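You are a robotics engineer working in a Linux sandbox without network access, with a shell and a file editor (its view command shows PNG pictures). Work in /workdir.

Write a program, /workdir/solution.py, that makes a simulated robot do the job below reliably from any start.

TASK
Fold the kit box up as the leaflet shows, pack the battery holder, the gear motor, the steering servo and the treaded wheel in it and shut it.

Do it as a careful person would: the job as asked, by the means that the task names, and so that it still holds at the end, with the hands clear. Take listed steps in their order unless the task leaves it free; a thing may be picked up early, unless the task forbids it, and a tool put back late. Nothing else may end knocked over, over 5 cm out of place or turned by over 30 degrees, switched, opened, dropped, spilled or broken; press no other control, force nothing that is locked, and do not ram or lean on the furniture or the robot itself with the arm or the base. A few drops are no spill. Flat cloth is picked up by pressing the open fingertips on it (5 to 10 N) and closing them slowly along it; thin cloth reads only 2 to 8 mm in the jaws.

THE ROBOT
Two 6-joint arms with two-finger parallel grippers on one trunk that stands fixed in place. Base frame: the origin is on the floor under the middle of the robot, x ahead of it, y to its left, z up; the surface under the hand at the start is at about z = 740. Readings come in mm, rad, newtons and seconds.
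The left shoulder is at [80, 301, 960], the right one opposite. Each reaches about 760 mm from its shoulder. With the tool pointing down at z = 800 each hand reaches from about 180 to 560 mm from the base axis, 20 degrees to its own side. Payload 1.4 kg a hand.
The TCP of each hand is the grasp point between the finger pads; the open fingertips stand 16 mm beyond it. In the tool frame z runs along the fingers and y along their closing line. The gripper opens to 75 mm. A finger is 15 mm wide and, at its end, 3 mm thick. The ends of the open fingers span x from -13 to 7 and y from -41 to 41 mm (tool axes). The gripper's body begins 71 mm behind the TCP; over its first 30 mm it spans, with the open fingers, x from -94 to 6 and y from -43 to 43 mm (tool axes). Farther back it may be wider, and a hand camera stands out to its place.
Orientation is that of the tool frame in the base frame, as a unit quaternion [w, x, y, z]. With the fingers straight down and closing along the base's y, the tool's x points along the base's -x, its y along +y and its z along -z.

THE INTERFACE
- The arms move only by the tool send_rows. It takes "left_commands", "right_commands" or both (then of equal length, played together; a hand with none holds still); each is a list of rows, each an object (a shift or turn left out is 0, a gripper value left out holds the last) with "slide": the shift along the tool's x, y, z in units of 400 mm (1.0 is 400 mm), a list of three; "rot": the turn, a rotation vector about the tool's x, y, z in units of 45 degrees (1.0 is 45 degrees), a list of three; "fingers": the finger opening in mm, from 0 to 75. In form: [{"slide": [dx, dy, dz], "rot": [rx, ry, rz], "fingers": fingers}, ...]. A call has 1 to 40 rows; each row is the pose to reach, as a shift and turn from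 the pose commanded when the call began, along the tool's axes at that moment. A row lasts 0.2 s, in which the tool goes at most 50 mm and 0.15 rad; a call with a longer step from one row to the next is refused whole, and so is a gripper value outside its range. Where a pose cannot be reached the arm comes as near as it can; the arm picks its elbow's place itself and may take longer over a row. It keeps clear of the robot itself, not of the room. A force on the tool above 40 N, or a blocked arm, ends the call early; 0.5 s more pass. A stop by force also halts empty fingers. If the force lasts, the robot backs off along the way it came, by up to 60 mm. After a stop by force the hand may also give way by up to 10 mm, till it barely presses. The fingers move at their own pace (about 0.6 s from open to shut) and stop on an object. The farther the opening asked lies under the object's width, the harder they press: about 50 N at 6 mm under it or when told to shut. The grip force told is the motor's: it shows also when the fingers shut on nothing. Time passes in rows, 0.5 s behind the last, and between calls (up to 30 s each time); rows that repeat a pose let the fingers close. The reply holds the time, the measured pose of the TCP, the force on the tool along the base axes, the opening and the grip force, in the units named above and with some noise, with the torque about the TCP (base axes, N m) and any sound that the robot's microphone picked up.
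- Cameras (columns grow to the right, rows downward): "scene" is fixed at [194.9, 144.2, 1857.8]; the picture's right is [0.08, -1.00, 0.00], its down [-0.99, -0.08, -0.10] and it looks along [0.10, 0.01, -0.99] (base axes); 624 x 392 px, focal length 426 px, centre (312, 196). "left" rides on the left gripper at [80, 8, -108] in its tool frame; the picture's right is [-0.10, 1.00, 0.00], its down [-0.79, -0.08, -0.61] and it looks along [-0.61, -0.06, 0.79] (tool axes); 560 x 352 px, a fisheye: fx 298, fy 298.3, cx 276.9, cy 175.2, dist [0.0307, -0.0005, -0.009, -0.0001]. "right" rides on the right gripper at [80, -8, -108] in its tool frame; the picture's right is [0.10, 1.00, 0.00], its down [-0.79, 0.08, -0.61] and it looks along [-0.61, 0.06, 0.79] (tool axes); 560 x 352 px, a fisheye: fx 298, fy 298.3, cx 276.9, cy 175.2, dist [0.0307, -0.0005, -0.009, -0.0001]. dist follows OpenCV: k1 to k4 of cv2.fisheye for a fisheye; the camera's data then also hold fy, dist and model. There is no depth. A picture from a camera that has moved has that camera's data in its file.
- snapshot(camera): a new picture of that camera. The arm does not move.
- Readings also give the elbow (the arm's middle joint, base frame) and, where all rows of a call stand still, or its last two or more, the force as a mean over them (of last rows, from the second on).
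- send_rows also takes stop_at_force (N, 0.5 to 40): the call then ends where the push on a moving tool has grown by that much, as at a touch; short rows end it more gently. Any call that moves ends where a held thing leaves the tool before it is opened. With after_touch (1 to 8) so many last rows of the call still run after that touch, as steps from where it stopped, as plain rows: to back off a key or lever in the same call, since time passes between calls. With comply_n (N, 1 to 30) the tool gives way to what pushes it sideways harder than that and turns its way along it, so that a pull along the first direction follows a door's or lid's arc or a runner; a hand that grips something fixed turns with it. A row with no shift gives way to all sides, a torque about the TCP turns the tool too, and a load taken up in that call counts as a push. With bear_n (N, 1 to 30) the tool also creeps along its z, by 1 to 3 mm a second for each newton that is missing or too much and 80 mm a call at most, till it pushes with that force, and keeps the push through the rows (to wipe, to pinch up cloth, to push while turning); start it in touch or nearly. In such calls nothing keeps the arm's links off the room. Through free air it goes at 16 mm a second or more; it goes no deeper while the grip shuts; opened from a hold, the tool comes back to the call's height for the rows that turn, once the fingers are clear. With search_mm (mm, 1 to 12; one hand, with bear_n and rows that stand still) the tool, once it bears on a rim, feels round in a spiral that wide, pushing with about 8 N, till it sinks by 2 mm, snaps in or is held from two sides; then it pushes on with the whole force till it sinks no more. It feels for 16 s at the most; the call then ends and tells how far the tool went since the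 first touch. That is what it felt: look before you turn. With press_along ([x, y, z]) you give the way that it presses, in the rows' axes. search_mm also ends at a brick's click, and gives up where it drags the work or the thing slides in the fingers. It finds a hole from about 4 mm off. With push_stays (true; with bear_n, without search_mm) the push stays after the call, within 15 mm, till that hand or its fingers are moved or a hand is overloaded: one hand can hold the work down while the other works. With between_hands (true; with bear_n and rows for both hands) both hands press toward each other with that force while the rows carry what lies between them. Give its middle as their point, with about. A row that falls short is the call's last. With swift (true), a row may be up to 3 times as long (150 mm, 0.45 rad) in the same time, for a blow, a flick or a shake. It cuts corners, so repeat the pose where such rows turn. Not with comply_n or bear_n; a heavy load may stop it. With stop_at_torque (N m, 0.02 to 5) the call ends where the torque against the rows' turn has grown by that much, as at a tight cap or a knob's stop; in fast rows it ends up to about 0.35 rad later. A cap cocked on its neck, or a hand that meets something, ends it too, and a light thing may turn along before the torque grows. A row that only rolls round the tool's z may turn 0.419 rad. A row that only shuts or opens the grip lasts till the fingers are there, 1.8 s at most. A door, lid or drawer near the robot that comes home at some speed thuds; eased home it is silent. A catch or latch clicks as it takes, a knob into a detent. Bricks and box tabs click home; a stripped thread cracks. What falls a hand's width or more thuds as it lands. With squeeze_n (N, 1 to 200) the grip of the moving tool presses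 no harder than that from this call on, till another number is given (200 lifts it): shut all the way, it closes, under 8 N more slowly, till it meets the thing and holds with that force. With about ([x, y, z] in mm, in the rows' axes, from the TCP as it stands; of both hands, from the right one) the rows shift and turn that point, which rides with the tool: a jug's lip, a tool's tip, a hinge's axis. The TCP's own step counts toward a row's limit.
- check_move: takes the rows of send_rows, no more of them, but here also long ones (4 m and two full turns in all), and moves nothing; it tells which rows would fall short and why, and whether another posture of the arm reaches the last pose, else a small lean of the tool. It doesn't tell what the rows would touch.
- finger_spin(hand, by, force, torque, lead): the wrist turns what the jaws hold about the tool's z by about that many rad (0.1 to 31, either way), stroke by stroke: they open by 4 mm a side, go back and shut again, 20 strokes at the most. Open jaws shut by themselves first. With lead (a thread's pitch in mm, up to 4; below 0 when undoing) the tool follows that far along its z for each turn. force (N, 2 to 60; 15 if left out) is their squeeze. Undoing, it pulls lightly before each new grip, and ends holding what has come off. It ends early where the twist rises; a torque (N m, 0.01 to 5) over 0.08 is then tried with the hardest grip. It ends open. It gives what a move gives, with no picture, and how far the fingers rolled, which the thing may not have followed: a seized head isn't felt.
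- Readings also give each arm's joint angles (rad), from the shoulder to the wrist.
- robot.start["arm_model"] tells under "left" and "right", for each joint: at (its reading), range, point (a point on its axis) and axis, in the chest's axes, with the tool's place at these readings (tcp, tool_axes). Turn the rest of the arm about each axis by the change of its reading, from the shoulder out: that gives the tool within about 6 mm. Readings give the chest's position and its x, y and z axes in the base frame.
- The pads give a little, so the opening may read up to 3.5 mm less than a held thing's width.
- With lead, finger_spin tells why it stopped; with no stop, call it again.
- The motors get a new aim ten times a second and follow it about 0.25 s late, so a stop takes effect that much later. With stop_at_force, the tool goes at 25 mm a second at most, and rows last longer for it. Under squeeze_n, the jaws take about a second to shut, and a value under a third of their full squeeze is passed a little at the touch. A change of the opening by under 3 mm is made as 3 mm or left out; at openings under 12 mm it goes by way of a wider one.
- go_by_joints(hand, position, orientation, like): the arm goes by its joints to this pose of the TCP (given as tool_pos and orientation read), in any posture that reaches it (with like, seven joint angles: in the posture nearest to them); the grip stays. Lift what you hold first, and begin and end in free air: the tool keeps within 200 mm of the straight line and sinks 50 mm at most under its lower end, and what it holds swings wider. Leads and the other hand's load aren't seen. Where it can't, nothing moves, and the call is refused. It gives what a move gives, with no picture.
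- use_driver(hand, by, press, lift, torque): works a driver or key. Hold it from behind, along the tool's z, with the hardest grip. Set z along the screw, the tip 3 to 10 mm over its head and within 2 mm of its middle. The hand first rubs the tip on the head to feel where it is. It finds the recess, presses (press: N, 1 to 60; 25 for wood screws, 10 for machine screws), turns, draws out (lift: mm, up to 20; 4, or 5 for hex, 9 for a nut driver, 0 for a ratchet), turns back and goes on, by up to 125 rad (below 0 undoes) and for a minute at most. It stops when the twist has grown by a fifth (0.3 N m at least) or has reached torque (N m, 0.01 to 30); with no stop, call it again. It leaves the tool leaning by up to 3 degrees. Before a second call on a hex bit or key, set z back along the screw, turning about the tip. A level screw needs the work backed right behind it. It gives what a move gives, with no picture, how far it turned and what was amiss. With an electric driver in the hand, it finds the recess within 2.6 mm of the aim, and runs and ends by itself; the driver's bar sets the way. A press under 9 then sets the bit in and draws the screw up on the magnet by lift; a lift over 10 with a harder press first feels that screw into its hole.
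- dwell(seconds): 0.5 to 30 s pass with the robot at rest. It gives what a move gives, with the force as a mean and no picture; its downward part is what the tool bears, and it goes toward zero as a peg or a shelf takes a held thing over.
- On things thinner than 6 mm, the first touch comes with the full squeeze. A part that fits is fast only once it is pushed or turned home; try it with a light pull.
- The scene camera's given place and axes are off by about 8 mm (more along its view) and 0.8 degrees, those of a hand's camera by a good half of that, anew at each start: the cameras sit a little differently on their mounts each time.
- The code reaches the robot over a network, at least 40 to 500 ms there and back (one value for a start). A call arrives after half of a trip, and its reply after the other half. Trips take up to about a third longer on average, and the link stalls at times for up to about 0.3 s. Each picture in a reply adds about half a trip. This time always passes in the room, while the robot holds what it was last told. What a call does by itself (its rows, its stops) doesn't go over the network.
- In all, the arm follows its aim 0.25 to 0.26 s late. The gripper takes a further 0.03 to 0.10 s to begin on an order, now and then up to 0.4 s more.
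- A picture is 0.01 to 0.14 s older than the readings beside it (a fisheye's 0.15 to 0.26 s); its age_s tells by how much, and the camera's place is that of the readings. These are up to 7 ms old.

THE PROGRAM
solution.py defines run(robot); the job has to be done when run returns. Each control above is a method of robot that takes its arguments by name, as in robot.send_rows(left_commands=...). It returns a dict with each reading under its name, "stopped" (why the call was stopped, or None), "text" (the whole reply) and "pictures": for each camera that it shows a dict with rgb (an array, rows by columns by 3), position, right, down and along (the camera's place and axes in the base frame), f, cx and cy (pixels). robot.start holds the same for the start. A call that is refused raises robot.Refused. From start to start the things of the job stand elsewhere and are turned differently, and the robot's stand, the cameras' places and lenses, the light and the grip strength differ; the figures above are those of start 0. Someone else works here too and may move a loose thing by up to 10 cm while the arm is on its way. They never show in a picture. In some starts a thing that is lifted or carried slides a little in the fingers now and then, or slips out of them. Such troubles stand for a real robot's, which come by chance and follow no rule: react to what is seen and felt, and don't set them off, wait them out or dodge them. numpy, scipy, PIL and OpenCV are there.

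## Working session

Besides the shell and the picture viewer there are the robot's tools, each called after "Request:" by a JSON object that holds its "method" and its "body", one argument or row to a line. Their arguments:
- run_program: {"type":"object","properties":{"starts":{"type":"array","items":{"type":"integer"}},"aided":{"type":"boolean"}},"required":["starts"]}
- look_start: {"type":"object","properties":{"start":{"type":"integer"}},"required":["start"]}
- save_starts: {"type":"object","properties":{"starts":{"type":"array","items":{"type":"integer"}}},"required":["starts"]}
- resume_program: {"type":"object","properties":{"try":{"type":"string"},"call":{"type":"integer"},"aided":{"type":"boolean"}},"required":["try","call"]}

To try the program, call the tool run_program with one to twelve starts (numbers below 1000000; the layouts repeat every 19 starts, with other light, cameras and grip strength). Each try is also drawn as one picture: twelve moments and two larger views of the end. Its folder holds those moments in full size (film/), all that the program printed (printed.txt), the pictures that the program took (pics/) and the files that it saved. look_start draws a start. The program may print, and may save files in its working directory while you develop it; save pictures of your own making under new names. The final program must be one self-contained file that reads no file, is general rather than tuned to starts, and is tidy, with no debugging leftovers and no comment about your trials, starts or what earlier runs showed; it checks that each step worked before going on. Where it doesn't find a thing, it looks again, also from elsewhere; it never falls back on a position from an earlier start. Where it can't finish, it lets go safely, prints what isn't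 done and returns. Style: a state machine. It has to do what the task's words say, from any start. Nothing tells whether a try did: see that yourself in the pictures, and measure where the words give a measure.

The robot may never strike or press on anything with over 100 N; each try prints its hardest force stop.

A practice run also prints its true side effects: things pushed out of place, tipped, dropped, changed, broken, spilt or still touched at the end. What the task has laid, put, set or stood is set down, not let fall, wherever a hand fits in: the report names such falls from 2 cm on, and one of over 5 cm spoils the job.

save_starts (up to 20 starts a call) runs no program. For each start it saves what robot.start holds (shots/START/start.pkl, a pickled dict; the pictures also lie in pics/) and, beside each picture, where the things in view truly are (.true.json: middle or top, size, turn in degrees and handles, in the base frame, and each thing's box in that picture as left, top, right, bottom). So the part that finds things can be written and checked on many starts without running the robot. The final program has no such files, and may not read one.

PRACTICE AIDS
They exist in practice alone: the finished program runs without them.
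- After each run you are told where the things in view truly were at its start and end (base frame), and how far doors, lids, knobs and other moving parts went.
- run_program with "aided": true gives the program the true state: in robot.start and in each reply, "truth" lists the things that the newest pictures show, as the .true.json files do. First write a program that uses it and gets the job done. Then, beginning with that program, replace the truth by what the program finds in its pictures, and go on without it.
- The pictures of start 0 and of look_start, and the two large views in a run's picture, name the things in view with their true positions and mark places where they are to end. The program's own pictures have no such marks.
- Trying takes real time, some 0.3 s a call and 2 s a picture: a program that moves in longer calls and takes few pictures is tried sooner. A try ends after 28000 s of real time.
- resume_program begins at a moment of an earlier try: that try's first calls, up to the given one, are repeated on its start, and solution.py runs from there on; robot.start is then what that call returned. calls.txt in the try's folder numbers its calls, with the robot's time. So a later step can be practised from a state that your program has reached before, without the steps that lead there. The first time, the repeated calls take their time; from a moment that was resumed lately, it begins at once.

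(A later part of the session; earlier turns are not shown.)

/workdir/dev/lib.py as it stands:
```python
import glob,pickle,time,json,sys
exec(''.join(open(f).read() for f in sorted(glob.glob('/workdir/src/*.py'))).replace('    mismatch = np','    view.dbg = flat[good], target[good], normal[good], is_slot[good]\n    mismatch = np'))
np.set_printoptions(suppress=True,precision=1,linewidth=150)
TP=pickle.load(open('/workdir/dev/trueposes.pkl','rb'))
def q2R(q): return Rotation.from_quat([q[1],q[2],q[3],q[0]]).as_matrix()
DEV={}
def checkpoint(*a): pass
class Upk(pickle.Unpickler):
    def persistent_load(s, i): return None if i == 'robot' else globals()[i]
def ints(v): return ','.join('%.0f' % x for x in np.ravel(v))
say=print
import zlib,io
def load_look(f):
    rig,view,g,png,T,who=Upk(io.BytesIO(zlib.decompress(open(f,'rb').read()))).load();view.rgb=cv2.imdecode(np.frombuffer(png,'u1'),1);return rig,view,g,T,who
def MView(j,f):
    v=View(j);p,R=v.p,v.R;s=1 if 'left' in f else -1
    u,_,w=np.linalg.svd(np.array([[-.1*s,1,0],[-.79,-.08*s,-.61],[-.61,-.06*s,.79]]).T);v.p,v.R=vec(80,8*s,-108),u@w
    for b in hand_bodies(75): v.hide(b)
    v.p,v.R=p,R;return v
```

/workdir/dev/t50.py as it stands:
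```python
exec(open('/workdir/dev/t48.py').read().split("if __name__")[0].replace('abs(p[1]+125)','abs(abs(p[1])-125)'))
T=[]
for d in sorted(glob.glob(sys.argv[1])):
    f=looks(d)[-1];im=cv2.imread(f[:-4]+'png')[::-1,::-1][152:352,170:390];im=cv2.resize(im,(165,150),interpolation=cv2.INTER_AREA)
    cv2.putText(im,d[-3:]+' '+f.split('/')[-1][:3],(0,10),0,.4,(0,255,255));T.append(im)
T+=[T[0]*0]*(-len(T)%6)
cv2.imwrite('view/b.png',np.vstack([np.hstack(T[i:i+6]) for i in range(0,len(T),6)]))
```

Request:
{"method": "run_program", "body": {
  "starts": [137,140,142,145,146,148,151,152,153,157]
}}

```text
start 137: the program ran to its end; ended at 1107 s after 437 calls; force stops 0; side effects: none; picture: runs/121_start137/film.png
truly, at the start (base frame, mm): kit box middle [373.0, -151.0, 741.0], turned -11.0 degrees; battery holder middle [637.0, -412.0, 749.0], turned 123.0 degrees; kit box inside top [373.0, -150.0, 743.0], turned -11.0 degrees; gear motor middle [601.0, -103.0, 749.0], turned 98.0 degrees; steering servo middle [600.0, 260.0, 749.0], turned 34.0 degrees; treaded wheel middle [394.0, -480.0, 749.0], turned -176.0 degrees; kit box wall top middle [347.0, -282.0, 741.0], turned to -0.0 degrees (shut 90.0, open 0.0); kit box front wall middle [352.0, -255.0, 741.0], turned to -0.0 degrees (shut 90.0, open 0.0); kit box inner wall middle [342.0, -308.0, 741.0], turned to 0.0 degrees (shut 90.0, open 0.0); kit box left front ear middle [244.0, -235.0, 741.0], turned to -0.0 degrees (shut 90.0, open 0.0); kit box right front ear middle [461.0, -278.0, 741.0], turned to -0.0 degrees (shut 90.0, open 0.0); kit box left side middle [264.0, -130.0, 741.0], turned to 0.0 degrees (shut 90.0, open 0.0); kit box right side middle [481.0, -172.0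, 741.0], turned to 0.0 degrees (shut 90.0, open 0.0); kit box back wall middle [393.0, -47.0, 741.0], turned to -0.0 degrees (shut 90.0, open 0.0); kit box left back ear middle [285.0, -27.0, 741.0], turned to 0.0 degrees (shut 90.0, open 0.0); kit box lid flap middle [431.0, 145.0, 741.0], turned to 0.0 degrees (shut 90.0, open 0.0)
truly, at the end (base frame, mm): kit box middle [397.0, -109.0, 741.0], turned 6.0 degrees; kit box inside top [397.0, -108.0, 743.0], turned 6.0 degrees; steering servo middle [348.0, -72.0, 752.0], turned 6.0 degrees; kit box wall top middle [406.0, -187.0, 790.0], turned to 80.2 degrees (shut 90.0, open 0.0); kit box front wall middle [406.0, -191.0, 766.0], turned to 89.5 degrees (shut 90.0, open 0.0); kit box inner wall middle [405.0, -184.0, 767.0], turned to 98.9 degrees (shut 90.0, open 0.0); kit box left side middle [311.0, -119.0, 766.0], turned to 89.7 degrees (shut 90.0, open 0.0); kit box lid flap middle [405.0, -179.0, 763.0], turned to 84.8 degrees (shut 90.0, open 0.0); kit box left lid wing middle [319.0, -113.0, 768.0], turned to 101.9 degrees (shut 90.0, open 0.0); kit box lid middle [396.0, -102.0, 786.0], turned to 94.9 degrees (shut 90.0, open 0.0); kit box right side middle [483.0, -100.0, 766.0], turned to 89.7 degrees (shut 90.0, open 0.0); kit box back wall middle [388.0, -27.0, 766.0], turned to 87.6 degrees (shut 90.0, open 0.0)
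truly, parts that move: kit box wall top turns from 90 (shut) to 0 (open) degrees: -0 at the start, -0 to 103.5 on the way, 80.2 at the end; kit box front wall turns from 90 (shut) to 0 (open) degrees: -0 at the start, -0.2 to 90.6 on the way, 89.5 at the end; kit box inner wall turns from 90 (shut) to 0 (open) degrees: 0 at the start, -0.2 to 111.7 on the way, 98.9 at the end; kit box left front ear turns from 90 (shut) to 0 (open) degrees: -0 at the start, -48 to 165.7 on the way, 89.6 at the end; kit box right front ear turns from 90 (shut) to 0 (open) degrees: -0 at the start, -55.5 to 162.1 on the way, 89.6 at the end; kit box left side turns from 90 (shut) to 0 (open) degrees: 0 at the start, 0 to 154.2 on the way, 89.7 at the end; kit box right side turns from 90 (shut) to 0 (open) degrees: 0 at the start, 0 to 154 on the way, 89.7 at the end; kit box back wall turns from 90 (shut) to 0 (open) degrees: -0 at the start, -4.3 to 90.6 on the way, 87.6 at the end
The box is folded, packed and shut.

start 140: the program ran to its end; ended at 1152 s after 428 calls; force stops 0; side effects: none; picture: runs/121_start140/film.png
truly, at the start (base frame, mm): kit box middle [386.0, -74.0, 741.0], turned 17.0 degrees; battery holder middle [578.0, -62.0, 749.0], turned -168.0 degrees; kit box inside top [386.0, -72.0, 743.0], turned 17.0 degrees; gear motor middle [306.0, 424.0, 749.0], turned 121.0 degrees; steering servo middle [638.0, 294.0, 749.0], turned -3.0 degrees; treaded wheel middle [590.0, -221.0, 749.0], turned 167.0 degrees; kit box lid middle [328.0, 124.0, 741.0], turned to 0.0 degrees (shut 90.0, open 0.0); kit box right lid wing middle [423.0, 156.0, 741.0], turned to 0.0 degrees (shut 90.0, open 0.0); kit box lid flap middle [300.0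, 216.0, 741.0], turned to 0.0 degrees (shut 90.0, open 0.0); kit box back wall middle [356.0, 28.0, 741.0], turned to -0.0 degrees (shut 90.0, open 0.0); kit box left side middle [280.0, -105.0, 741.0], turned to 0.0 degrees (shut 90.0, open 0.0); kit box right back ear middle [462.0, 59.0, 741.0], turned to 0.0 degrees (shut 90.0, open 0.0); kit box left lid wing middle [230.0, 98.0, 741.0], turned to 0.0 degrees (shut 90.0, open 0.0); kit box left back ear middle [251.0, -4.0, 741.0], turned to 0.0 degrees (shut 90.0, open 0.0); kit box left front ear middle [311.0, -208.0, 741.0], turned to -0.0 degrees (shut 90.0, open 0.0); kit box front wall middle [417.0, -175.0, 741.0], turned to -0.0 degrees (shut 90.0, open 0.0)
truly, at the end (base frame, mm): kit box middle [394.0, -98.0, 741.0], turned 6.0 degrees; kit box inside top [394.0, -96.0, 743.0], turned 6.0 degrees; steering servo middle [349.0, -59.0, 752.0], turned 6.0 degrees; kit box wall top middle [401.0, -176.0, 790.0], turned to 80.2 degrees (shut 90.0, open 0.0); kit box front wall middle [402.0, -179.0, 766.0], turned to 89.5 degrees (shut 90.0, open 0.0); kit box lid flap middle [401.0, -167.0, 763.0], turned to 84.8 degrees (shut 90.0, open 0.0); kit box left side middle [308.0, -106.0, 766.0], turned to 89.7 degrees (shut 90.0, open 0.0); kit box left lid wing middle [315.0, -100.0, 768.0], turned to 101.5 degrees (shut 90.0, open 0.0); kit box lid middle [393.0, -91.0, 786.0], turned to 94.9 degrees (shut 90.0, open 0.0); kit box right side middle [480.0, -89.0, 766.0], turned to 89.7 degrees (shut 90.0, open 0.0); kit box back wall middle [386.0, -15.0, 766.0], turned to 87.6 degrees (shut 90.0, open 0.0)
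truly, parts that move: kit box lid turns from 90 (shut) to 0 (open) degrees: 0 at the start, -0.2 to 94.9 on the way, 94.9 at the end; kit box right lid wing turns from 90 (shut) to 0 (open) degrees: 0 at the start, 0 to 172 on the way, 101.8 at the end; kit box lid flap turns from 90 (shut) to 0 (open) degrees: 0 at the start, 0 to 112.8 on the way, 84.8 at the end; kit box back wall turns from 90 (shut) to 0 (open) degrees: -0 at the start, -4.6 to 90.6 on the way, 87.6 at the end; kit box left side turns from 90 (shut) to 0 (open) degrees: 0 at the start, 0 to 157.9 on the way, 89.7 at the end; kit box right back ear turns from 90 (shut) to 0 (open) degrees: 0 at the start, -50.2 to 159.9 on the way, 89.8 at the end; kit box left lid wing turns from 90 (shut) to 0 (open) degrees: 0 at the start, 0 to 172 on the way, 101.5 at the end; kit box left back ear turns from 90 (shut) to 0 (open) degrees: 0 at the start, -68.4 to 164.8 on the way, 89.8 at the end
The box is folded, packed and shut.

start 142: the program ran to its end; ended at 1131 s after 466 calls; force stops 0; side effects: none; picture: runs/121_start142/film.png
truly, at the start (base frame, mm): kit box middle [418.0, -112.0, 742.0], turned 1.0 degrees; battery holder middle [367.0, -378.0, 749.0], turned 114.0 degrees; kit box inside top [418.0, -110.0, 743.0], turned 1.0 degrees; gear motor middle [481.0, 283.0, 749.0], turned 23.0 degrees; steering servo middle [623.0, 207.0, 749.0], turned 88.0 degrees; treaded wheel middle [544.0, -383.0, 749.0], turned -37.0 degrees; kit box left front ear middle [310.0, -221.0, 742.0], turned to 0.0 degrees (shut 90.0, open 0.0); kit box front wall middle [420.0, -218.0, 742.0], turned to 0.0 degrees (shut 90.0, open 0.0); kit box wall top middle [421.0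, -245.0, 742.0], turned to 0.0 degrees (shut 90.0, open 0.0); kit box inner wall middle [422.0, -272.0, 742.0], turned to 0.0 degrees (shut 90.0, open 0.0); kit box left side middle [308.0, -114.0, 742.0], turned to -0.0 degrees (shut 90.0, open 0.0); kit box right front ear middle [531.0, -217.0, 742.0], turned to 0.0 degrees (shut 90.0, open 0.0); kit box left back ear middle [306.0, -9.0, 742.0], turned to -0.0 degrees (shut 90.0, open 0.0); kit box lid flap middle [413.0, 190.0, 741.0], turned to -0.0 degrees (shut 90.0, open 0.0); kit box right side middle [529.0, -110.0, 742.0], turned to -0.0 degrees (shut 90.0, open 0.0); kit box back wall middle [416.0, -6.0, 742.0], turned to -0.1 degrees (shut 90.0, open 0.0)
truly, at the end (base frame, mm): battery holder middle [428.0, -143.0, 752.0], turned -178.0 degrees; kit box inside top [394.0, -103.0, 743.0], turned 4.0 degrees; steering servo middle [350.0, -66.0, 752.0], turned -174.0 degrees; treaded wheel middle [355.0, -135.0, 752.0], turned -28.0 degrees; kit box wall top middle [399.0, -183.0, 790.0], turned to 80.3 degrees (shut 90.0, open 0.0); kit box front wall middle [399.0, -186.0, 766.0], turned to 89.5 degrees (shut 90.0, open 0.0); kit box inner wall middle [399.0, -179.0, 767.0], turned to 98.8 degrees (shut 90.0, open 0.0); kit box lid flap middle [399.0, -174.0, 763.0], turned to 84.8 degrees (shut 90.0, open 0.0); kit box left side middle [307.0, -110.0, 766.0], turned to 89.7 degrees (shut 90.0, open 0.0); kit box left lid wing middle [315.0, -105.0, 768.0], turned to 101.9 degrees (shut 90.0, open 0.0); kit box lid middle [393.0, -97.0, 786.0], turned to 94.9 degrees (shut 90.0, open 0.0); kit box right lid wing middle [471.0, -94.0, 768.0], turned to 101.7 degrees (shut 90.0, open 0.0); kit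 box right side middle [480.0, -98.0, 766.0], turned to 89.7 degrees (shut 90.0, open 0.0); kit box back wall middle [388.0, -22.0, 766.0], turned to 87.6 degrees (shut 90.0, open 0.0); kit box right back ear middle [448.0, -22.0, 766.0], turned to 89.8 degrees (shut 90.0, open 0.0)
truly, parts that move: kit box left front ear turns from 90 (shut) to 0 (open) degrees: 0 at the start, -46.7 to 166.3 on the way, 89.6 at the end; kit box front wall turns from 90 (shut) to 0 (open) degrees: 0 at the start, -0.1 to 90.8 on the way, 89.5 at the end; kit box wall top turns from 90 (shut) to 0 (open) degrees: 0 at the start, 0 to 99.8 on the way, 80.3 at the end; kit box inner wall turns from 90 (shut) to 0 (open) degrees: 0 at the start, 0 to 114.3 on the way, 98.8 at the end; kit box left side turns from 90 (shut) to 0 (open) degrees: -0 at the start, -0 to 153.8 on the way, 89.7 at the end; kit box right front ear turns from 90 (shut) to 0 (open) degrees: 0 at the start, -49.9 to 162.6 on the way, 89.6 at the end; kit box left back ear turns from 90 (shut) to 0 (open) degrees: -0 at the start, -47.1 to 163.8 on the way, 89.8 at the end; kit box lid flap turns from 90 (shut) to 0 (open) degrees: -0 at the start, -0 to 108.8 on the way, 84.8 at the end
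Trouble while folding the sides up: the battery holder is not where it was.
The box is folded, packed and shut.

start 145: the program ran to its end; ended at 1143 s after 468 calls; force stops 0; side effects: none; picture: runs/121_start145/film.png
truly, at the start (base frame, mm): kit box middle [337.0, -42.0, 741.0], turned 18.0 degrees; battery holder middle [459.0, -412.0, 749.0], turned 19.0 degrees; kit box inside top [336.0, -41.0, 743.0], turned 18.0 degrees; gear motor middle [417.0, 288.0, 749.0], turned 4.0 degrees; steering servo middle [457.0, 182.0, 749.0], turned 153.0 degrees; treaded wheel middle [284.0, -417.0, 749.0], turned 36.0 degrees; kit box back wall middle [304.0, 58.0, 741.0], turned to -0.0 degrees (shut 90.0, open 0.0); kit box inner wall middle [386.0, -194.0, 741.0], turned to 0.0 degrees (shut 90.0, open 0.0); kit box wall top middle [378.0, -169.0, 741.0], turned to -0.0 degrees (shut 90.0, open 0.0); kit box front wall middle [370.0, -143.0, 741.0], turned to -0.0 degrees (shut 90.0, open 0.0); kit box left back ear middle [199.0, 24.0, 741.0], turned to 0.0 degrees (shut 90.0, open 0.0); kit box left front ear middle [265.0, -179.0, 741.0], turned to -0.0 degrees (shut 90.0, open 0.0); kit box lid middle [273.0, 154.0, 741.0], turned to -0.0 degrees (shut 90.0, open 0.0); kit box left lid wing middle [176.0, 126.0, 741.0], turned to 0.0 degrees (shut 90.0, open 0.0); kit box left side middle [232.0, -76.0, 741.0], turned to 0.0 degrees (shut 90.0, open 0.0); kit box right back ear middle [409.0, 92.0, 741.0], turned to 0.0 degrees (shut 90.0, open 0.0)
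truly, at the end (base frame, mm): kit box inside top [392.0, -100.0, 743.0], turned 5.0 degrees; steering servo middle [353.0, -67.0, 752.0], turned -174.0 degrees; kit box wall top middle [399.0, -180.0, 790.0], turned to 79.6 degrees (shut 90.0, open 0.0); kit box front wall middle [399.0, -183.0, 766.0], turned to 89.5 degrees (shut 90.0, open 0.0); kit box lid flap middle [398.0, -171.0, 763.0], turned to 84.7 degrees (shut 90.0, open 0.0); kit box left side middle [306.0, -108.0, 766.0], turned to 89.7 degrees (shut 90.0, open 0.0); kit box left lid wing middle [314.0, -103.0, 768.0], turned to 102.0 degrees (shut 90.0, open 0.0); kit box lid middle [392.0, -94.0, 786.0], turned to 94.9 degrees (shut 90.0, open 0.0); kit box right lid wing middle [470.0, -90.0, 768.0], turned to 101.9 degrees (shut 90.0, open 0.0); kit box right side middle [479.0, -94.0, 766.0], turned to 89.7 degrees (shut 90.0, open 0.0); kit box back wall middle [386.0, -19.0, 766.0], turned to 87.6 degrees (shut 90.0, open 0.0)
truly, parts that move: kit box back wall turns from 90 (shut) to 0 (open) degrees: -0 at the start, -4.1 to 90.6 on the way, 87.6 at the end; kit box inner wall turns from 90 (shut) to 0 (open) degrees: 0 at the start, -0.2 to 113.3 on the way, 99.5 at the end; kit box wall top turns from 90 (shut) to 0 (open) degrees: -0 at the start, -0 to 97.7 on the way, 79.6 at the end; kit box front wall turns from 90 (shut) to 0 (open) degrees: -0 at the start, -0.1 to 90.8 on the way, 89.5 at the end; kit box left back ear turns from 90 (shut) to 0 (open) degrees: 0 at the start, -60.8 to 164.7 on the way, 89.8 at the end; kit box left front ear turns from 90 (shut) to 0 (open) degrees: -0 at the start, -60.8 to 165.9 on the way, 89.6 at the end; kit box lid turns from 90 (shut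) to 0 (open) degrees: -0 at the start, -0.5 to 94.9 on the way, 94.9 at the end; kit box left lid wing turns from 90 (shut) to 0 (open) degrees: 0 at the start, 0 to 172 on the way, 102 at the end
The box is folded, packed and shut.

start 146: the program ran to its end; ended at 1214 s after 492 calls; force stops 0; side effects: none; picture: runs/121_start146/film.png
truly, at the start (base frame, mm): kit box middle [307.0, -70.0, 741.0], turned 5.0 degrees; battery holder middle [505.0, -280.0, 749.0], turned 95.0 degrees; kit box inside top [306.0, -68.0, 743.0], turned 5.0 degrees; gear motor middle [423.0, 422.0, 749.0], turned 116.0 degrees; steering servo middle [307.0, 381.0, 749.0], turned 22.0 degrees; treaded wheel middle [506.0, -183.0, 749.0], turned -101.0 degrees; kit box lid middle [289.0, 136.0, 741.0], turned to 0.0 degrees (shut 90.0, open 0.0); kit box right lid wing middle [389.0, 147.0, 741.0], turned to 0.0 degrees (shut 90.0, open 0.0); kit box front wall middle [315.0, -175.0, 741.0], turned to -0.0 degrees (shut 90.0, open 0.0); kit box back wall middle [298.0, 35.0, 741.0], turned to -0.0 degrees (shut 90.0, open 0.0); kit box right side middle [417.0, -61.0, 741.0], turned to 0.0 degrees (shut 90.0, open 0.0); kit box lid flap middle [281.0, 231.0, 741.0], turned to 0.0 degrees (shut 90.0, open 0.0); kit box left lid wing middle [189.0, 130.0, 741.0], turned to 0.0 degrees (shut 90.0, open 0.0); kit box left side middle [196.0, -79.0, 741.0], turned to 0.0 degrees (shut 90.0, open 0.0); kit box wall top middle [318.0, -203.0, 741.0], turned to -0.0 degrees (shut 90.0, open 0.0); kit box right back ear middle [408.0, 44.0, 741.0], turned to 0.0 degrees (shut 90.0, open 0.0)
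truly, at the end (base frame, mm): kit box inside top [391.0, -99.0, 743.0], turned 4.0 degrees; steering servo middle [351.0, -64.0, 752.0], turned 4.0 degrees; kit box wall top middle [397.0, -179.0, 790.0], turned to 80.9 degrees (shut 90.0, open 0.0); kit box front wall middle [398.0, -182.0, 766.0], turned to 89.5 degrees (shut 90.0, open 0.0); kit box lid flap middle [397.0, -170.0, 763.0], turned to 84.8 degrees (shut 90.0, open 0.0); kit box left side middle [305.0, -107.0, 766.0], turned to 89.7 degrees (shut 90.0, open 0.0); kit box left lid wing middle [313.0, -102.0, 768.0], turned to 101.7 degrees (shut 90.0, open 0.0); kit box lid middle [391.0, -93.0, 786.0], turned to 94.9 degrees (shut 90.0, open 0.0); kit box right side middle [478.0, -94.0, 766.0], turned to 89.7 degrees (shut 90.0, open 0.0); kit box back wall middle [385.0, -18.0, 766.0], turned to 87.6 degrees (shut 90.0, open 0.0)
truly, parts that move: kit box lid turns from 90 (shut) to 0 (open) degrees: 0 at the start, -0.3 to 94.9 on the way, 94.9 at the end; kit box right lid wing turns from 90 (shut) to 0 (open) degrees: 0 at the start, 0 to 172 on the way, 102 at the end; kit box front wall turns from 90 (shut) to 0 (open) degrees: -0 at the start, -0.1 to 90.8 on the way, 89.5 at the end; kit box back wall turns from 90 (shut) to 0 (open) degrees: -0 at the start, -4.5 to 90.6 on the way, 87.6 at the end; kit box right side turns from 90 (shut) to 0 (open) degrees: 0 at the start, 0 to 154.7 on the way, 89.7 at the end; kit box lid flap turns from 90 (shut) to 0 (open) degrees: 0 at the start, 0 to 109.7 on the way, 84.8 at the end; kit box left lid wing turns from 90 (shut) to 0 (open) degrees: 0 at the start, 0 to 172 on the way, 101.7 at the end; kit box left side turns from 90 (shut)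 to 0 (open) degrees: 0 at the start, 0 to 158.1 on the way, 89.7 at the end
Trouble while folding the sides up: the treaded wheel is not where it was.
Trouble while folding the sides up: a move was cut short.
The box is folded, packed and shut.

start 148: the program ran to its end; ended at 1123 s after 463 calls; force stops 0; side effects: none; picture: runs/121_start148/film.png
truly, at the start (base frame, mm): kit box middle [433.0, -92.0, 741.0], turned 1.0 degrees; battery holder middle [367.0, -353.0, 749.0], turned 80.0 degrees; kit box inside top [433.0, -90.0, 743.0], turned 1.0 degrees; gear motor middle [383.0, 347.0, 749.0], turned 145.0 degrees; steering servo middle [647.0, 94.0, 749.0], turned 30.0 degrees; treaded wheel middle [714.0, -365.0, 749.0], turned 68.0 degrees; kit box left front ear middle [324.0, -201.0, 741.0], turned to -0.0 degrees (shut 90.0, open 0.0); kit box left side middle [322.0, -94.0, 741.0], turned to 0.0 degrees (shut 90.0, open 0.0); kit box front wall middle [435.0, -197.0, 741.0], turned to -0.0 degrees (shut 90.0, open 0.0); kit box wall top middle [435.0, -225.0, 741.0], turned to -0.0 degrees (shut 90.0, open 0.0); kit box inner wall middle [436.0, -252.0, 741.0], turned to 0.0 degrees (shut 90.0, open 0.0); kit box left back ear middle [321.0, 12.0, 741.0], turned to 0.0 degrees (shut 90.0, open 0.0); kit box lid flap middle [428.0, 210.0, 741.0], turned to 0.0 degrees (shut 90.0, open 0.0); kit box back wall middle [431.0, 14.0, 741.0], turned to -0.0 degrees (shut 90.0, open 0.0); kit box right front ear middle [545.0, -197.0, 741.0], turned to -0.0 degrees (shut 90.0, open 0.0); kit box right side middle [544.0, -90.0, 741.0], turned to 0.0 degrees (shut 90.0, open 0.0)
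truly, at the end (base frame, mm): kit box inside top [395.0, -104.0, 743.0], turned 4.0 degrees; steering servo middle [352.0, -68.0, 752.0], turned 4.0 degrees; treaded wheel middle [356.0, -136.0, 752.0], turned 73.0 degrees; kit box wall top middle [401.0, -184.0, 790.0], turned to 80.1 degrees (shut 90.0, open 0.0); kit box front wall middle [402.0, -187.0, 766.0], turned to 89.5 degrees (shut 90.0, open 0.0); kit box lid flap middle [401.0, -175.0, 763.0], turned to 84.8 degrees (shut 90.0, open 0.0); kit box left side middle [309.0, -112.0, 766.0], turned to 89.7 degrees (shut 90.0, open 0.0); kit box left lid wing middle [317.0, -107.0, 768.0], turned to 101.9 degrees (shut 90.0, open 0.0); kit box lid middle [395.0, -98.0, 786.0], turned to 94.9 degrees (shut 90.0, open 0.0); kit box right lid wing middle [473.0, -95.0, 768.0], turned to 101.8 degrees (shut 90.0, open 0.0); kit box right side middle [482.0, -99.0, 766.0], turned to 89.7 degrees (shut 90.0, open 0.0); kit box back wall middle [389.0, -23.0, 766.0], turned to 87.6 degrees (shut 90.0, open 0.0)
truly, parts that move: kit box left front ear turns from 90 (shut) to 0 (open) degrees: -0 at the start, -71.2 to 166.5 on the way, 89.6 at the end; kit box left side turns from 90 (shut) to 0 (open) degrees: 0 at the start, 0 to 159 on the way, 89.7 at the end; kit box front wall turns from 90 (shut) to 0 (open) degrees: -0 at the start, -0.1 to 90.8 on the way, 89.5 at the end; kit box wall top turns from 90 (shut) to 0 (open) degrees: -0 at the start, -0 to 102.5 on the way, 80.1 at the end; kit box inner wall turns from 90 (shut) to 0 (open) degrees: 0 at the start, -0.1 to 113.6 on the way, 99 at the end; kit box left back ear turns from 90 (shut) to 0 (open) degrees: 0 at the start, -71.1 to 165 on the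 way, 89.9 at the end; kit box lid flap turns from 90 (shut) to 0 (open) degrees: 0 at the start, 0 to 109.1 on the way, 84.8 at the end; kit box back wall turns from 90 (shut) to 0 (open) degrees: -0 at the start, -4.6 to 90.6 on the way, 87.6 at the end
The box is folded, packed and shut.

start 151: the program ran to its end; ended at 1185 s after 495 calls; force stops 0; side effects: none; picture: runs/121_start151/film.png
truly, at the start (base frame, mm): kit box middle [513.0, 57.0, 741.0], turned 15.0 degrees; battery holder middle [694.0, -358.0, 749.0], turned 42.0 degrees; kit box inside top [513.0, 58.0, 743.0], turned 15.0 degrees; gear motor middle [471.0, 306.0, 752.0], turned 48.0 degrees; steering servo middle [614.0, 319.0, 749.0], turned 90.0 degrees; treaded wheel middle [297.0, -175.0, 749.0], turned 145.0 degrees; kit box left back ear middle [379.0, 129.0, 741.0], turned to 0.0 degrees (shut 90.0, open 0.0); kit box left front ear middle [435.0, -76.0, 741.0], turned to -0.0 degrees (shut 90.0, open 0.0); kit box left lid wing middle [362.0, 232.0, 741.0], turned to 0.0 degrees (shut 90.0, open 0.0); kit box left side middle [406.0, 28.0, 741.0], turned to -0.0 degrees (shut 90.0, open 0.0); kit box back wall middle [486.0, 159.0, 741.0], turned to -0.0 degrees (shut 90.0, open 0.0); kit box lid middle [459.0, 256.0, 741.0], turned to 0.0 degrees (shut 90.0, open 0.0); kit box inner wall middle [555.0, -98.0, 741.0], turned to 0.0 degrees (shut 90.0, open 0.0); kit box wall top middle [548.0, -72.0, 741.0], turned to 0.0 degrees (shut 90.0, open 0.0); kit box front wall middle [541.0, -45.0, 741.0], turned to -0.0 degrees (shut 90.0, open 0.0); kit box lid flap middle [434.0, 348.0, 741.0], turned to 0.0 degrees (shut 90.0, open 0.0)
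truly, at the end (base frame, mm): kit box inside top [388.0, -114.0, 743.0], turned 2.0 degrees; steering servo middle [349.0, -78.0, 752.0], turned 4.0 degrees; kit box wall top middle [391.0, -194.0, 790.0], turned to 79.8 degrees (shut 90.0, open 0.0); kit box front wall middle [391.0, -197.0, 766.0], turned to 89.5 degrees (shut 90.0, open 0.0); kit box lid flap middle [391.0, -186.0, 763.0], turned to 84.8 degrees (shut 90.0, open 0.0); kit box left side middle [302.0, -119.0, 766.0], turned to 89.7 degrees (shut 90.0, open 0.0); kit box left lid wing middle [310.0, -114.0, 768.0], turned to 101.4 degrees (shut 90.0, open 0.0); kit box lid middle [388.0, -108.0, 786.0], turned to 94.9 degrees (shut 90.0, open 0.0); kit box right side middle [475.0, -112.0, 766.0], turned to 89.7 degrees (shut 90.0, open 0.0); kit box back wall middle [385.0, -33.0, 766.0], turned to 87.6 degrees (shut 90.0, open 0.0)
truly, parts that move: kit box left back ear turns from 90 (shut) to 0 (open) degrees: 0 at the start, -48.4 to 164.3 on the way, 89.8 at the end; kit box left front ear turns from 90 (shut) to 0 (open) degrees: -0 at the start, -48 to 165.6 on the way, 89.6 at the end; kit box left lid wing turns from 90 (shut) to 0 (open) degrees: 0 at the start, 0 to 172 on the way, 101.4 at the end; kit box left side turns from 90 (shut) to 0 (open) degrees: -0 at the start, -0 to 154.3 on the way, 89.7 at the end; kit box back wall turns from 90 (shut) to 0 (open) degrees: -0 at the start, -4.7 to 90.6 on the way, 87.6 at the end; kit box lid turns from 90 (shut) to 0 (open) degrees: 0 at the start, -0.4 to 94.9 on the way, 94.9 at the end; kit box inner wall turns from 90 (shut) to 0 (open) degrees: 0 at the start, -2.6 to 113.7 on the way, 99.3 at the end; kit box wall top turns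 from 90 (shut) to 0 (open) degrees: 0 at the start, 0 to 105.3 on the way, 79.8 at the end
The box is folded, packed and shut.

start 152: the program ran to its end; ended at 1232 s after 482 calls; force stops 0; side effects: none; picture: runs/121_start152/film.png
truly, at the start (base frame, mm): kit box middle [368.0, 117.0, 741.0], turned -30.0 degrees; battery holder middle [573.0, 13.0, 749.0], turned -137.0 degrees; kit box inside top [369.0, 119.0, 743.0], turned -30.0 degrees; gear motor middle [367.0, 531.0, 749.0], turned 68.0 degrees; steering servo middle [587.0, 440.0, 749.0], turned 14.0 degrees; treaded wheel middle [261.0, -211.0, 749.0], turned 151.0 degrees; kit box inner wall middle [287.0, -21.0, 741.0], turned to 0.0 degrees (shut 90.0, open 0.0); kit box wall top middle [301.0, 2.0, 741.0], turned to -0.0 degrees (shut 90.0, open 0.0); kit box front wall middle [315.0, 26.0, 741.0], turned to -0.0 degrees (shut 90.0, open 0.0); kit box left front ear middle [218.0, 80.0, 741.0], turned to -0.0 degrees (shut 90.0, open 0.0); kit box left back ear middle [325.0, 264.0, 741.0], turned to 0.0 degrees (shut 90.0, open 0.0); kit box left side middle [272.0, 173.0, 741.0], turned to 0.0 degrees (shut 90.0, open 0.0); kit box right front ear middle [409.0, -31.0, 741.0], turned to -0.0 degrees (shut 90.0, open 0.0); kit box left lid wing middle [386.0, 349.0, 741.0], turned to 0.0 degrees (shut 90.0, open 0.0); kit box back wall middle [421.0, 209.0, 741.0], turned to -0.0 degrees (shut 90.0, open 0.0); kit box right side middle [464.0, 62.0, 741.0], turned to 0.0 degrees (shut 90.0, open 0.0)
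truly, at the end (base frame, mm): kit box inside top [390.0, -100.0, 743.0], turned 5.0 degrees; steering servo middle [351.0, -67.0, 752.0], turned 4.0 degrees; kit box wall top middle [396.0, -180.0, 790.0], turned to 79.5 degrees (shut 90.0, open 0.0); kit box front wall middle [396.0, -183.0, 766.0], turned to 89.5 degrees (shut 90.0, open 0.0); kit box lid flap middle [395.0, -171.0, 763.0], turned to 84.8 degrees (shut 90.0, open 0.0); kit box left side middle [303.0, -108.0, 766.0], turned to 89.7 degrees (shut 90.0, open 0.0); kit box left lid wing middle [312.0, -103.0, 768.0], turned to 101.8 degrees (shut 90.0, open 0.0); kit box lid middle [389.0, -94.0, 786.0], turned to 94.9 degrees (shut 90.0, open 0.0); kit box right side middle [476.0, -94.0, 766.0], turned to 89.7 degrees (shut 90.0, open 0.0); kit box back wall middle [383.0, -19.0, 766.0], turned to 87.6 degrees (shut 90.0, open 0.0)
truly, parts that move: kit box inner wall turns from 90 (shut) to 0 (open) degrees: 0 at the start, -0.1 to 113.4 on the way, 99.6 at the end; kit box wall top turns from 90 (shut) to 0 (open) degrees: -0 at the start, -0 to 98 on the way, 79.5 at the end; kit box front wall turns from 90 (shut) to 0 (open) degrees: -0 at the start, -0.1 to 90.9 on the way, 89.5 at the end; kit box left front ear turns from 90 (shut) to 0 (open) degrees: -0 at the start, -47 to 165.7 on the way, 89.6 at the end; kit box left back ear turns from 90 (shut) to 0 (open) degrees: 0 at the start, -47.3 to 164.3 on the way, 89.8 at the end; kit box left side turns from 90 (shut) to 0 (open) degrees: 0 at the start, 0 to 153.7 on the way, 89.7 at the end; kit box right front ear turns from 90 (shut) to 0 (open) degrees: -0 at the start, -55.7 to 162.6 on the way, 89.6 at the end; kit box left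 lid wing turns from 90 (shut) to 0 (open) degrees: 0 at the start, 0 to 172 on the way, 101.8 at the end
The box is folded, packed and shut.

start 153: the program ran to its end; ended at 1216 s after 486 calls; force stops 0; side effects: none; picture: runs/121_start153/film.png
truly, at the start (base frame, mm): kit box middle [306.0, -58.0, 741.0], turned 33.0 degrees; battery holder middle [518.0, -86.0, 749.0], turned -89.0 degrees; kit box inside top [305.0, -56.0, 743.0], turned 33.0 degrees; gear motor middle [324.0, 287.0, 749.0], turned 41.0 degrees; steering servo middle [413.0, 170.0, 749.0], turned 109.0 degrees; treaded wheel middle [225.0, -349.0, 749.0], turned 178.0 degrees; kit box front wall middle [364.0, -146.0, 741.0], turned to -0.0 degrees (shut 90.0, open 0.0); kit box wall top middle [379.0, -169.0, 741.0], turned to -0.0 degrees (shut 90.0, open 0.0); kit box inner wall middle [394.0, -191.0, 741.0], turned to -0.0 degrees (shut 90.0, open 0.0); kit box left front ear middle [273.0, -208.0, 741.0], turned to -0.0 degrees (shut 90.0, open 0.0); kit box right front ear middle [457.0, -87.0, 741.0], turned to -0.0 degrees (shut 90.0, open 0.0); kit box right back ear middle [340.0, 91.0, 741.0], turned to 0.0 degrees (shut 90.0, open 0.0); kit box right lid wing middle [275.0, 172.0, 741.0], turned to 0.0 degrees (shut 90.0, open 0.0); kit box left side middle [214.0, -119.0, 741.0], turned to 0.0 degrees (shut 90.0, open 0.0); kit box back wall middle [248.0, 30.0, 741.0], turned to -0.0 degrees (shut 90.0, open 0.0); kit box lid middle [192.0, 114.0, 741.0], turned to -0.0 degrees (shut 90.0, open 0.0)
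truly, at the end (base frame, mm): kit box middle [397.0, -97.0, 741.0], turned 4.0 degrees; kit box inside top [397.0, -96.0, 743.0], turned 4.0 degrees; steering servo middle [358.0, -64.0, 752.0], turned -177.0 degrees; kit box wall top middle [403.0, -176.0, 790.0], turned to 79.9 degrees (shut 90.0, open 0.0); kit box front wall middle [403.0, -179.0, 766.0], turned to 89.5 degrees (shut 90.0, open 0.0); kit box inner wall middle [403.0, -172.0, 767.0], turned to 99.2 degrees (shut 90.0, open 0.0); kit box lid flap middle [403.0, -167.0, 763.0], turned to 84.7 degrees (shut 90.0, open 0.0); kit box left side middle [311.0, -104.0, 766.0], turned to 89.7 degrees (shut 90.0, open 0.0); kit box left lid wing middle [319.0, -98.0, 768.0], turned to 101.9 degrees (shut 90.0, open 0.0); kit box lid middle [397.0, -90.0, 786.0], turned to 94.9 degrees (shut 90.0, open 0.0); kit box right lid wing middle [475.0, -87.0, 768.0], turned to 101.8 degrees (shut 90.0, open 0.0); kit box right side middle [484.0, -91.0, 766.0], turned to 89.7 degrees (shut 90.0, open 0.0); kit box back wall middle [391.0, -15.0, 766.0], turned to 87.6 degrees (shut 90.0, open 0.0)
truly, parts that move: kit box front wall turns from 90 (shut) to 0 (open) degrees: -0 at the start, -0.1 to 90.8 on the way, 89.5 at the end; kit box wall top turns from 90 (shut) to 0 (open) degrees: -0 at the start, -0 to 97.7 on the way, 79.9 at the end; kit box inner wall turns from 90 (shut) to 0 (open) degrees: -0 at the start, -0.1 to 115.3 on the way, 99.2 at the end; kit box left front ear turns from 90 (shut) to 0 (open) degrees: -0 at the start, -47.8 to 166 on the way, 89.6 at the end; kit box right front ear turns from 90 (shut) to 0 (open) degrees: -0 at the start, -43.3 to 161.8 on the way, 89.6 at the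 end; kit box right back ear turns from 90 (shut) to 0 (open) degrees: 0 at the start, -43.3 to 157.7 on the way, 92.6 at the end; kit box right lid wing turns from 90 (shut) to 0 (open) degrees: 0 at the start, 0 to 172 on the way, 101.8 at the end; kit box left side turns from 90 (shut) to 0 (open) degrees: 0 at the start, 0 to 154.2 on the way, 89.7 at the end
The box is folded, packed and shut.

start 157: the program ran to its end; ended at 1148 s after 477 calls; force stops 1, the hardest at 40 N; side effects: none; picture: runs/121_start157/film.png
truly, at the start (base frame, mm): kit box middle [409.0, -2.0, 742.0], turned -179.0 degrees; battery holder middle [398.0, -366.0, 749.0], turned 170.0 degrees; kit box inside top [409.0, -4.0, 743.0], turned -179.0 degrees; gear motor middle [461.0, 406.0, 749.0], turned -178.0 degrees; steering servo middle [490.0, 295.0, 749.0], turned -8.0 degrees; treaded wheel middle [624.0, -321.0, 749.0], turned 85.0 degrees; kit box right back ear middle [299.0, -109.0, 742.0], turned to -0.0 degrees (shut 90.0, open 0.0); kit box back wall middle [410.0, -108.0, 742.0], turned to -0.1 degrees (shut 90.0, open 0.0); kit box right lid wing middle [311.0, -213.0, 741.0], turned to 0.0 degrees (shut 90.0, open 0.0); kit box right side middle [298.0, -3.0, 742.0], turned to -0.0 degrees (shut 90.0, open 0.0); kit box lid middle [411.0, -208.0, 741.0], turned to 0.1 degrees (shut 90.0, open 0.0); kit box right front ear middle [297.0, 104.0, 742.0], turned to 0.0 degrees (shut 90.0, open 0.0); kit box left back ear middle [520.0, -106.0, 742.0], turned to -0.0 degrees (shut 90.0, open 0.0); kit box lid flap middle [412.0, -304.0, 741.0], turned to -0.0 degrees (shut 90.0, open 0.0); kit box left lid wing middle [512.0, -210.0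, 741.0], turned to 0.0 degrees (shut 90.0, open 0.0); kit box front wall middle [407.0, 104.0, 742.0], turned to 0.0 degrees (shut 90.0, open 0.0)
truly, at the end (base frame, mm): kit box middle [386.0, 104.0, 741.0], turned 174.0 degrees; kit box inside top [386.0, 102.0, 743.0], turned 174.0 degrees; kit box wall top middle [395.0, 182.0, 790.0], turned to 80.5 degrees (shut 90.0, open 0.0); kit box front wall middle [395.0, 185.0, 766.0], turned to 89.5 degrees (shut 90.0, open 0.0); kit box inner wall middle [394.0, 178.0, 767.0], turned to 98.7 degrees (shut 90.0, open 0.0); kit box lid flap middle [394.0, 174.0, 763.0], turned to 84.7 degrees (shut 90.0, open 0.0); kit box right side middle [300.0, 114.0, 766.0], turned to 89.7 degrees (shut 90.0, open 0.0); kit box right lid wing middle [308.0, 108.0, 768.0], turned to 101.8 degrees (shut 90.0, open 0.0); kit box lid middle [385.0, 97.0, 786.0], turned to 94.9 degrees (shut 90.0, open 0.0); kit box right back ear middle [318.0, 33.0, 766.0], turned to 89.8 degrees (shut 90.0, open 0.0); kit box left side middle [472.0, 95.0, 766.0], turned to 89.7 degrees (shut 90.0, open 0.0); kit box back wall middle [377.0, 22.0, 766.0], turned to 87.6 degrees (shut 90.0, open 0.0)
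truly, parts that move: kit box right back ear turns from 90 (shut) to 0 (open) degrees: -0 at the start, -43 to 164.3 on the way, 89.8 at the end; kit box back wall turns from 90 (shut) to 0 (open) degrees: -0.1 at the start, -4.2 to 90.6 on the way, 87.6 at the end; kit box right lid wing turns from 90 (shut) to 0 (open) degrees: 0 at the start, 0 to 172 on the way, 101.8 at the end; kit box right side turns from 90 (shut) to 0 (open) degrees: -0 at the start, -0 to 152.6 on the way, 89.7 at the end; kit box lid turns from 90 (shut) to 0 (open) degrees: 0.1 at the start, -0.5 to 94.9 on the way, 94.9 at the end; kit box right front ear turns from 90 (shut) to 0 (open) degrees: 0 at the start, -42.5 to 166.3 on the way, 89.6 at the end; kit box left back ear turns from 90 (shut) to 0 (open) degrees: -0 at the start, -38.7 to 160.2 on the way, 89.8 at the end; kit box lid flap turns from 90 (shut) to 0 (open) degrees: -0 at the start, -0 to 121.8 on the way, 84.7 at the end
Trouble while rolling the front wall over the ears: a move was cut short.
The box is folded, packed and shut.
```

```bash
cd /workdir; export OMP_NUM_THREADS=1 OPENBLAS_NUM_THREADS=1; python3 dev/t50.py 'runs/121_*'; cat dev/t48.py | head -30; ls runs/121_start157 | head; sed -n '1,3p' runs/121_start157/calls.txt
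```

```text
# t48.py runglob: the looks into the box (crops), one row per run
exec(open('/workdir/dev/lib.py').read())
def looks(d):
    out=[]
    for f in sorted(glob.glob(d+'/pics/*_[lr]*.json')):
        j=json.load(open(f));out.append((f,np.array(j['position']),np.array(j['along'])))
    n=len(out)
    return [f for i,(f,p,a) in enumerate(out) if i>n*.45 and abs(p[0]-295)<28 and abs(p[1]+125)<40 and abs(p[2]-1012)<18 and abs(a[0]-.61)<.1]
if __name__=='__main__':
    rows=[]
    for d in sorted(glob.glob(sys.argv[1])):
        T=[]
        for f in looks(d)[-int(sys.argv[2]):]:
            im=cv2.imread(f[:-4]+'png')[::-1,::-1][130:330,150:400];im=cv2.resize(im,(125,100),interpolation=cv2.INTER_AREA)
            cv2.putText(im,d[-3:]+' '+f.split('/')[-1][:3],(0,10),0,.35,(0,255,255));T.append(im)
        rows.append(np.hstack([np.zeros((100,125,3),'u1')]*(int(sys.argv[2])-len(T))+T))
    cv2.imwrite('view/b.png',np.vstack(rows))
calls.txt
film
film.png
pics
printed.txt
solution.py
1 2.8 s send_rows
2 5.6 s send_rows
3 8.2 s send_rows
```

View /workdir/view/b.png

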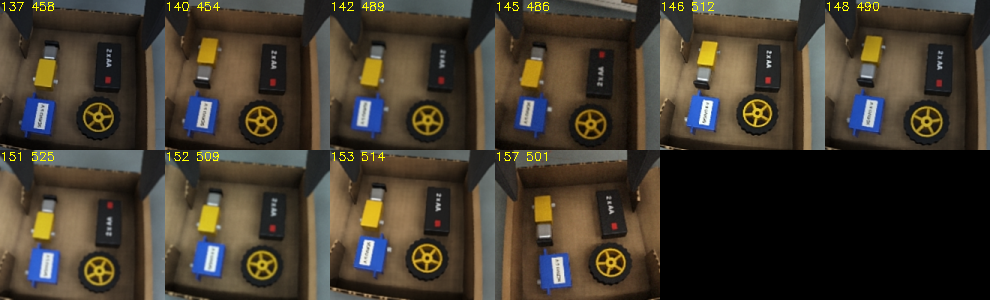

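View /workdir/runs/121_start157/film.png

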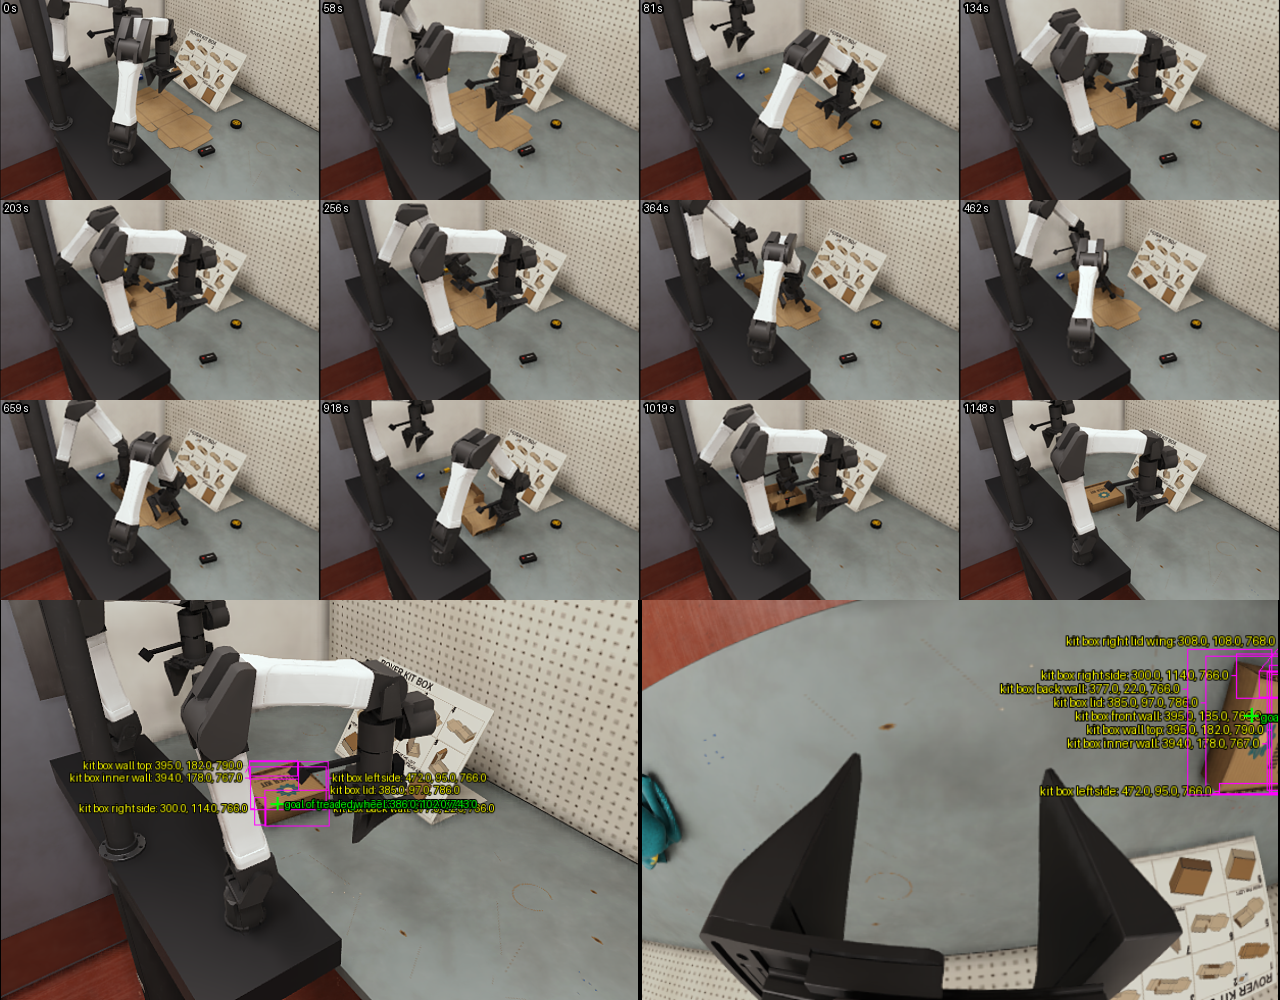

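```bash
cd /workdir; cmp solution.py runs/121_start157/solution.py && cmp solution.py runs/116_start133/solution.py && echo "same file as in runs 116 and 121"; python3 -m py_compile solution.py && echo compiles; grep -nE "print\(|open\(|imwrite|imread|np\.(save|load)|truth" solution.py | cut -c1-150; grep -niE "(#|\"\"\").*\b(trial|tries|start [0-9]|run [0-9]|debug|todo|test|earlier run)" solution.py | cut -c1-150; grep -H Trouble runs/116_*/printed.txt runs/121_*/printed.txt | cut -c6-150
```

```text
same file as in runs 116 and 121
compiles
205:    def footprint(self):
2130:            print('Not done: %s. Last trouble: %s.' % (', '.join(step.title for step in self.steps), self.troubles[-1]))
2132:            print('The box is folded, packed and shut.')
2142:            print('Trouble while %s: %s.' % (job.steps[0].title, trouble))
116_start139/printed.txt:Trouble while folding the sides up: a move was cut short.
116_start144/printed.txt:Trouble while packing the parts: a move was cut short.
116_start150/printed.txt:Trouble while folding the sides up: the fingers do not get round the treaded wheel.
116_start150/printed.txt:Trouble while packing the parts: the gear motor is not where it was.
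121_start142/printed.txt:Trouble while folding the sides up: the battery holder is not where it was.
121_start146/printed.txt:Trouble while folding the sides up: the treaded wheel is not where it was.
121_start146/printed.txt:Trouble while folding the sides up: a move was cut short.
121_start157/printed.txt:Trouble while rolling the front wall over the ears: a move was cut short.
```

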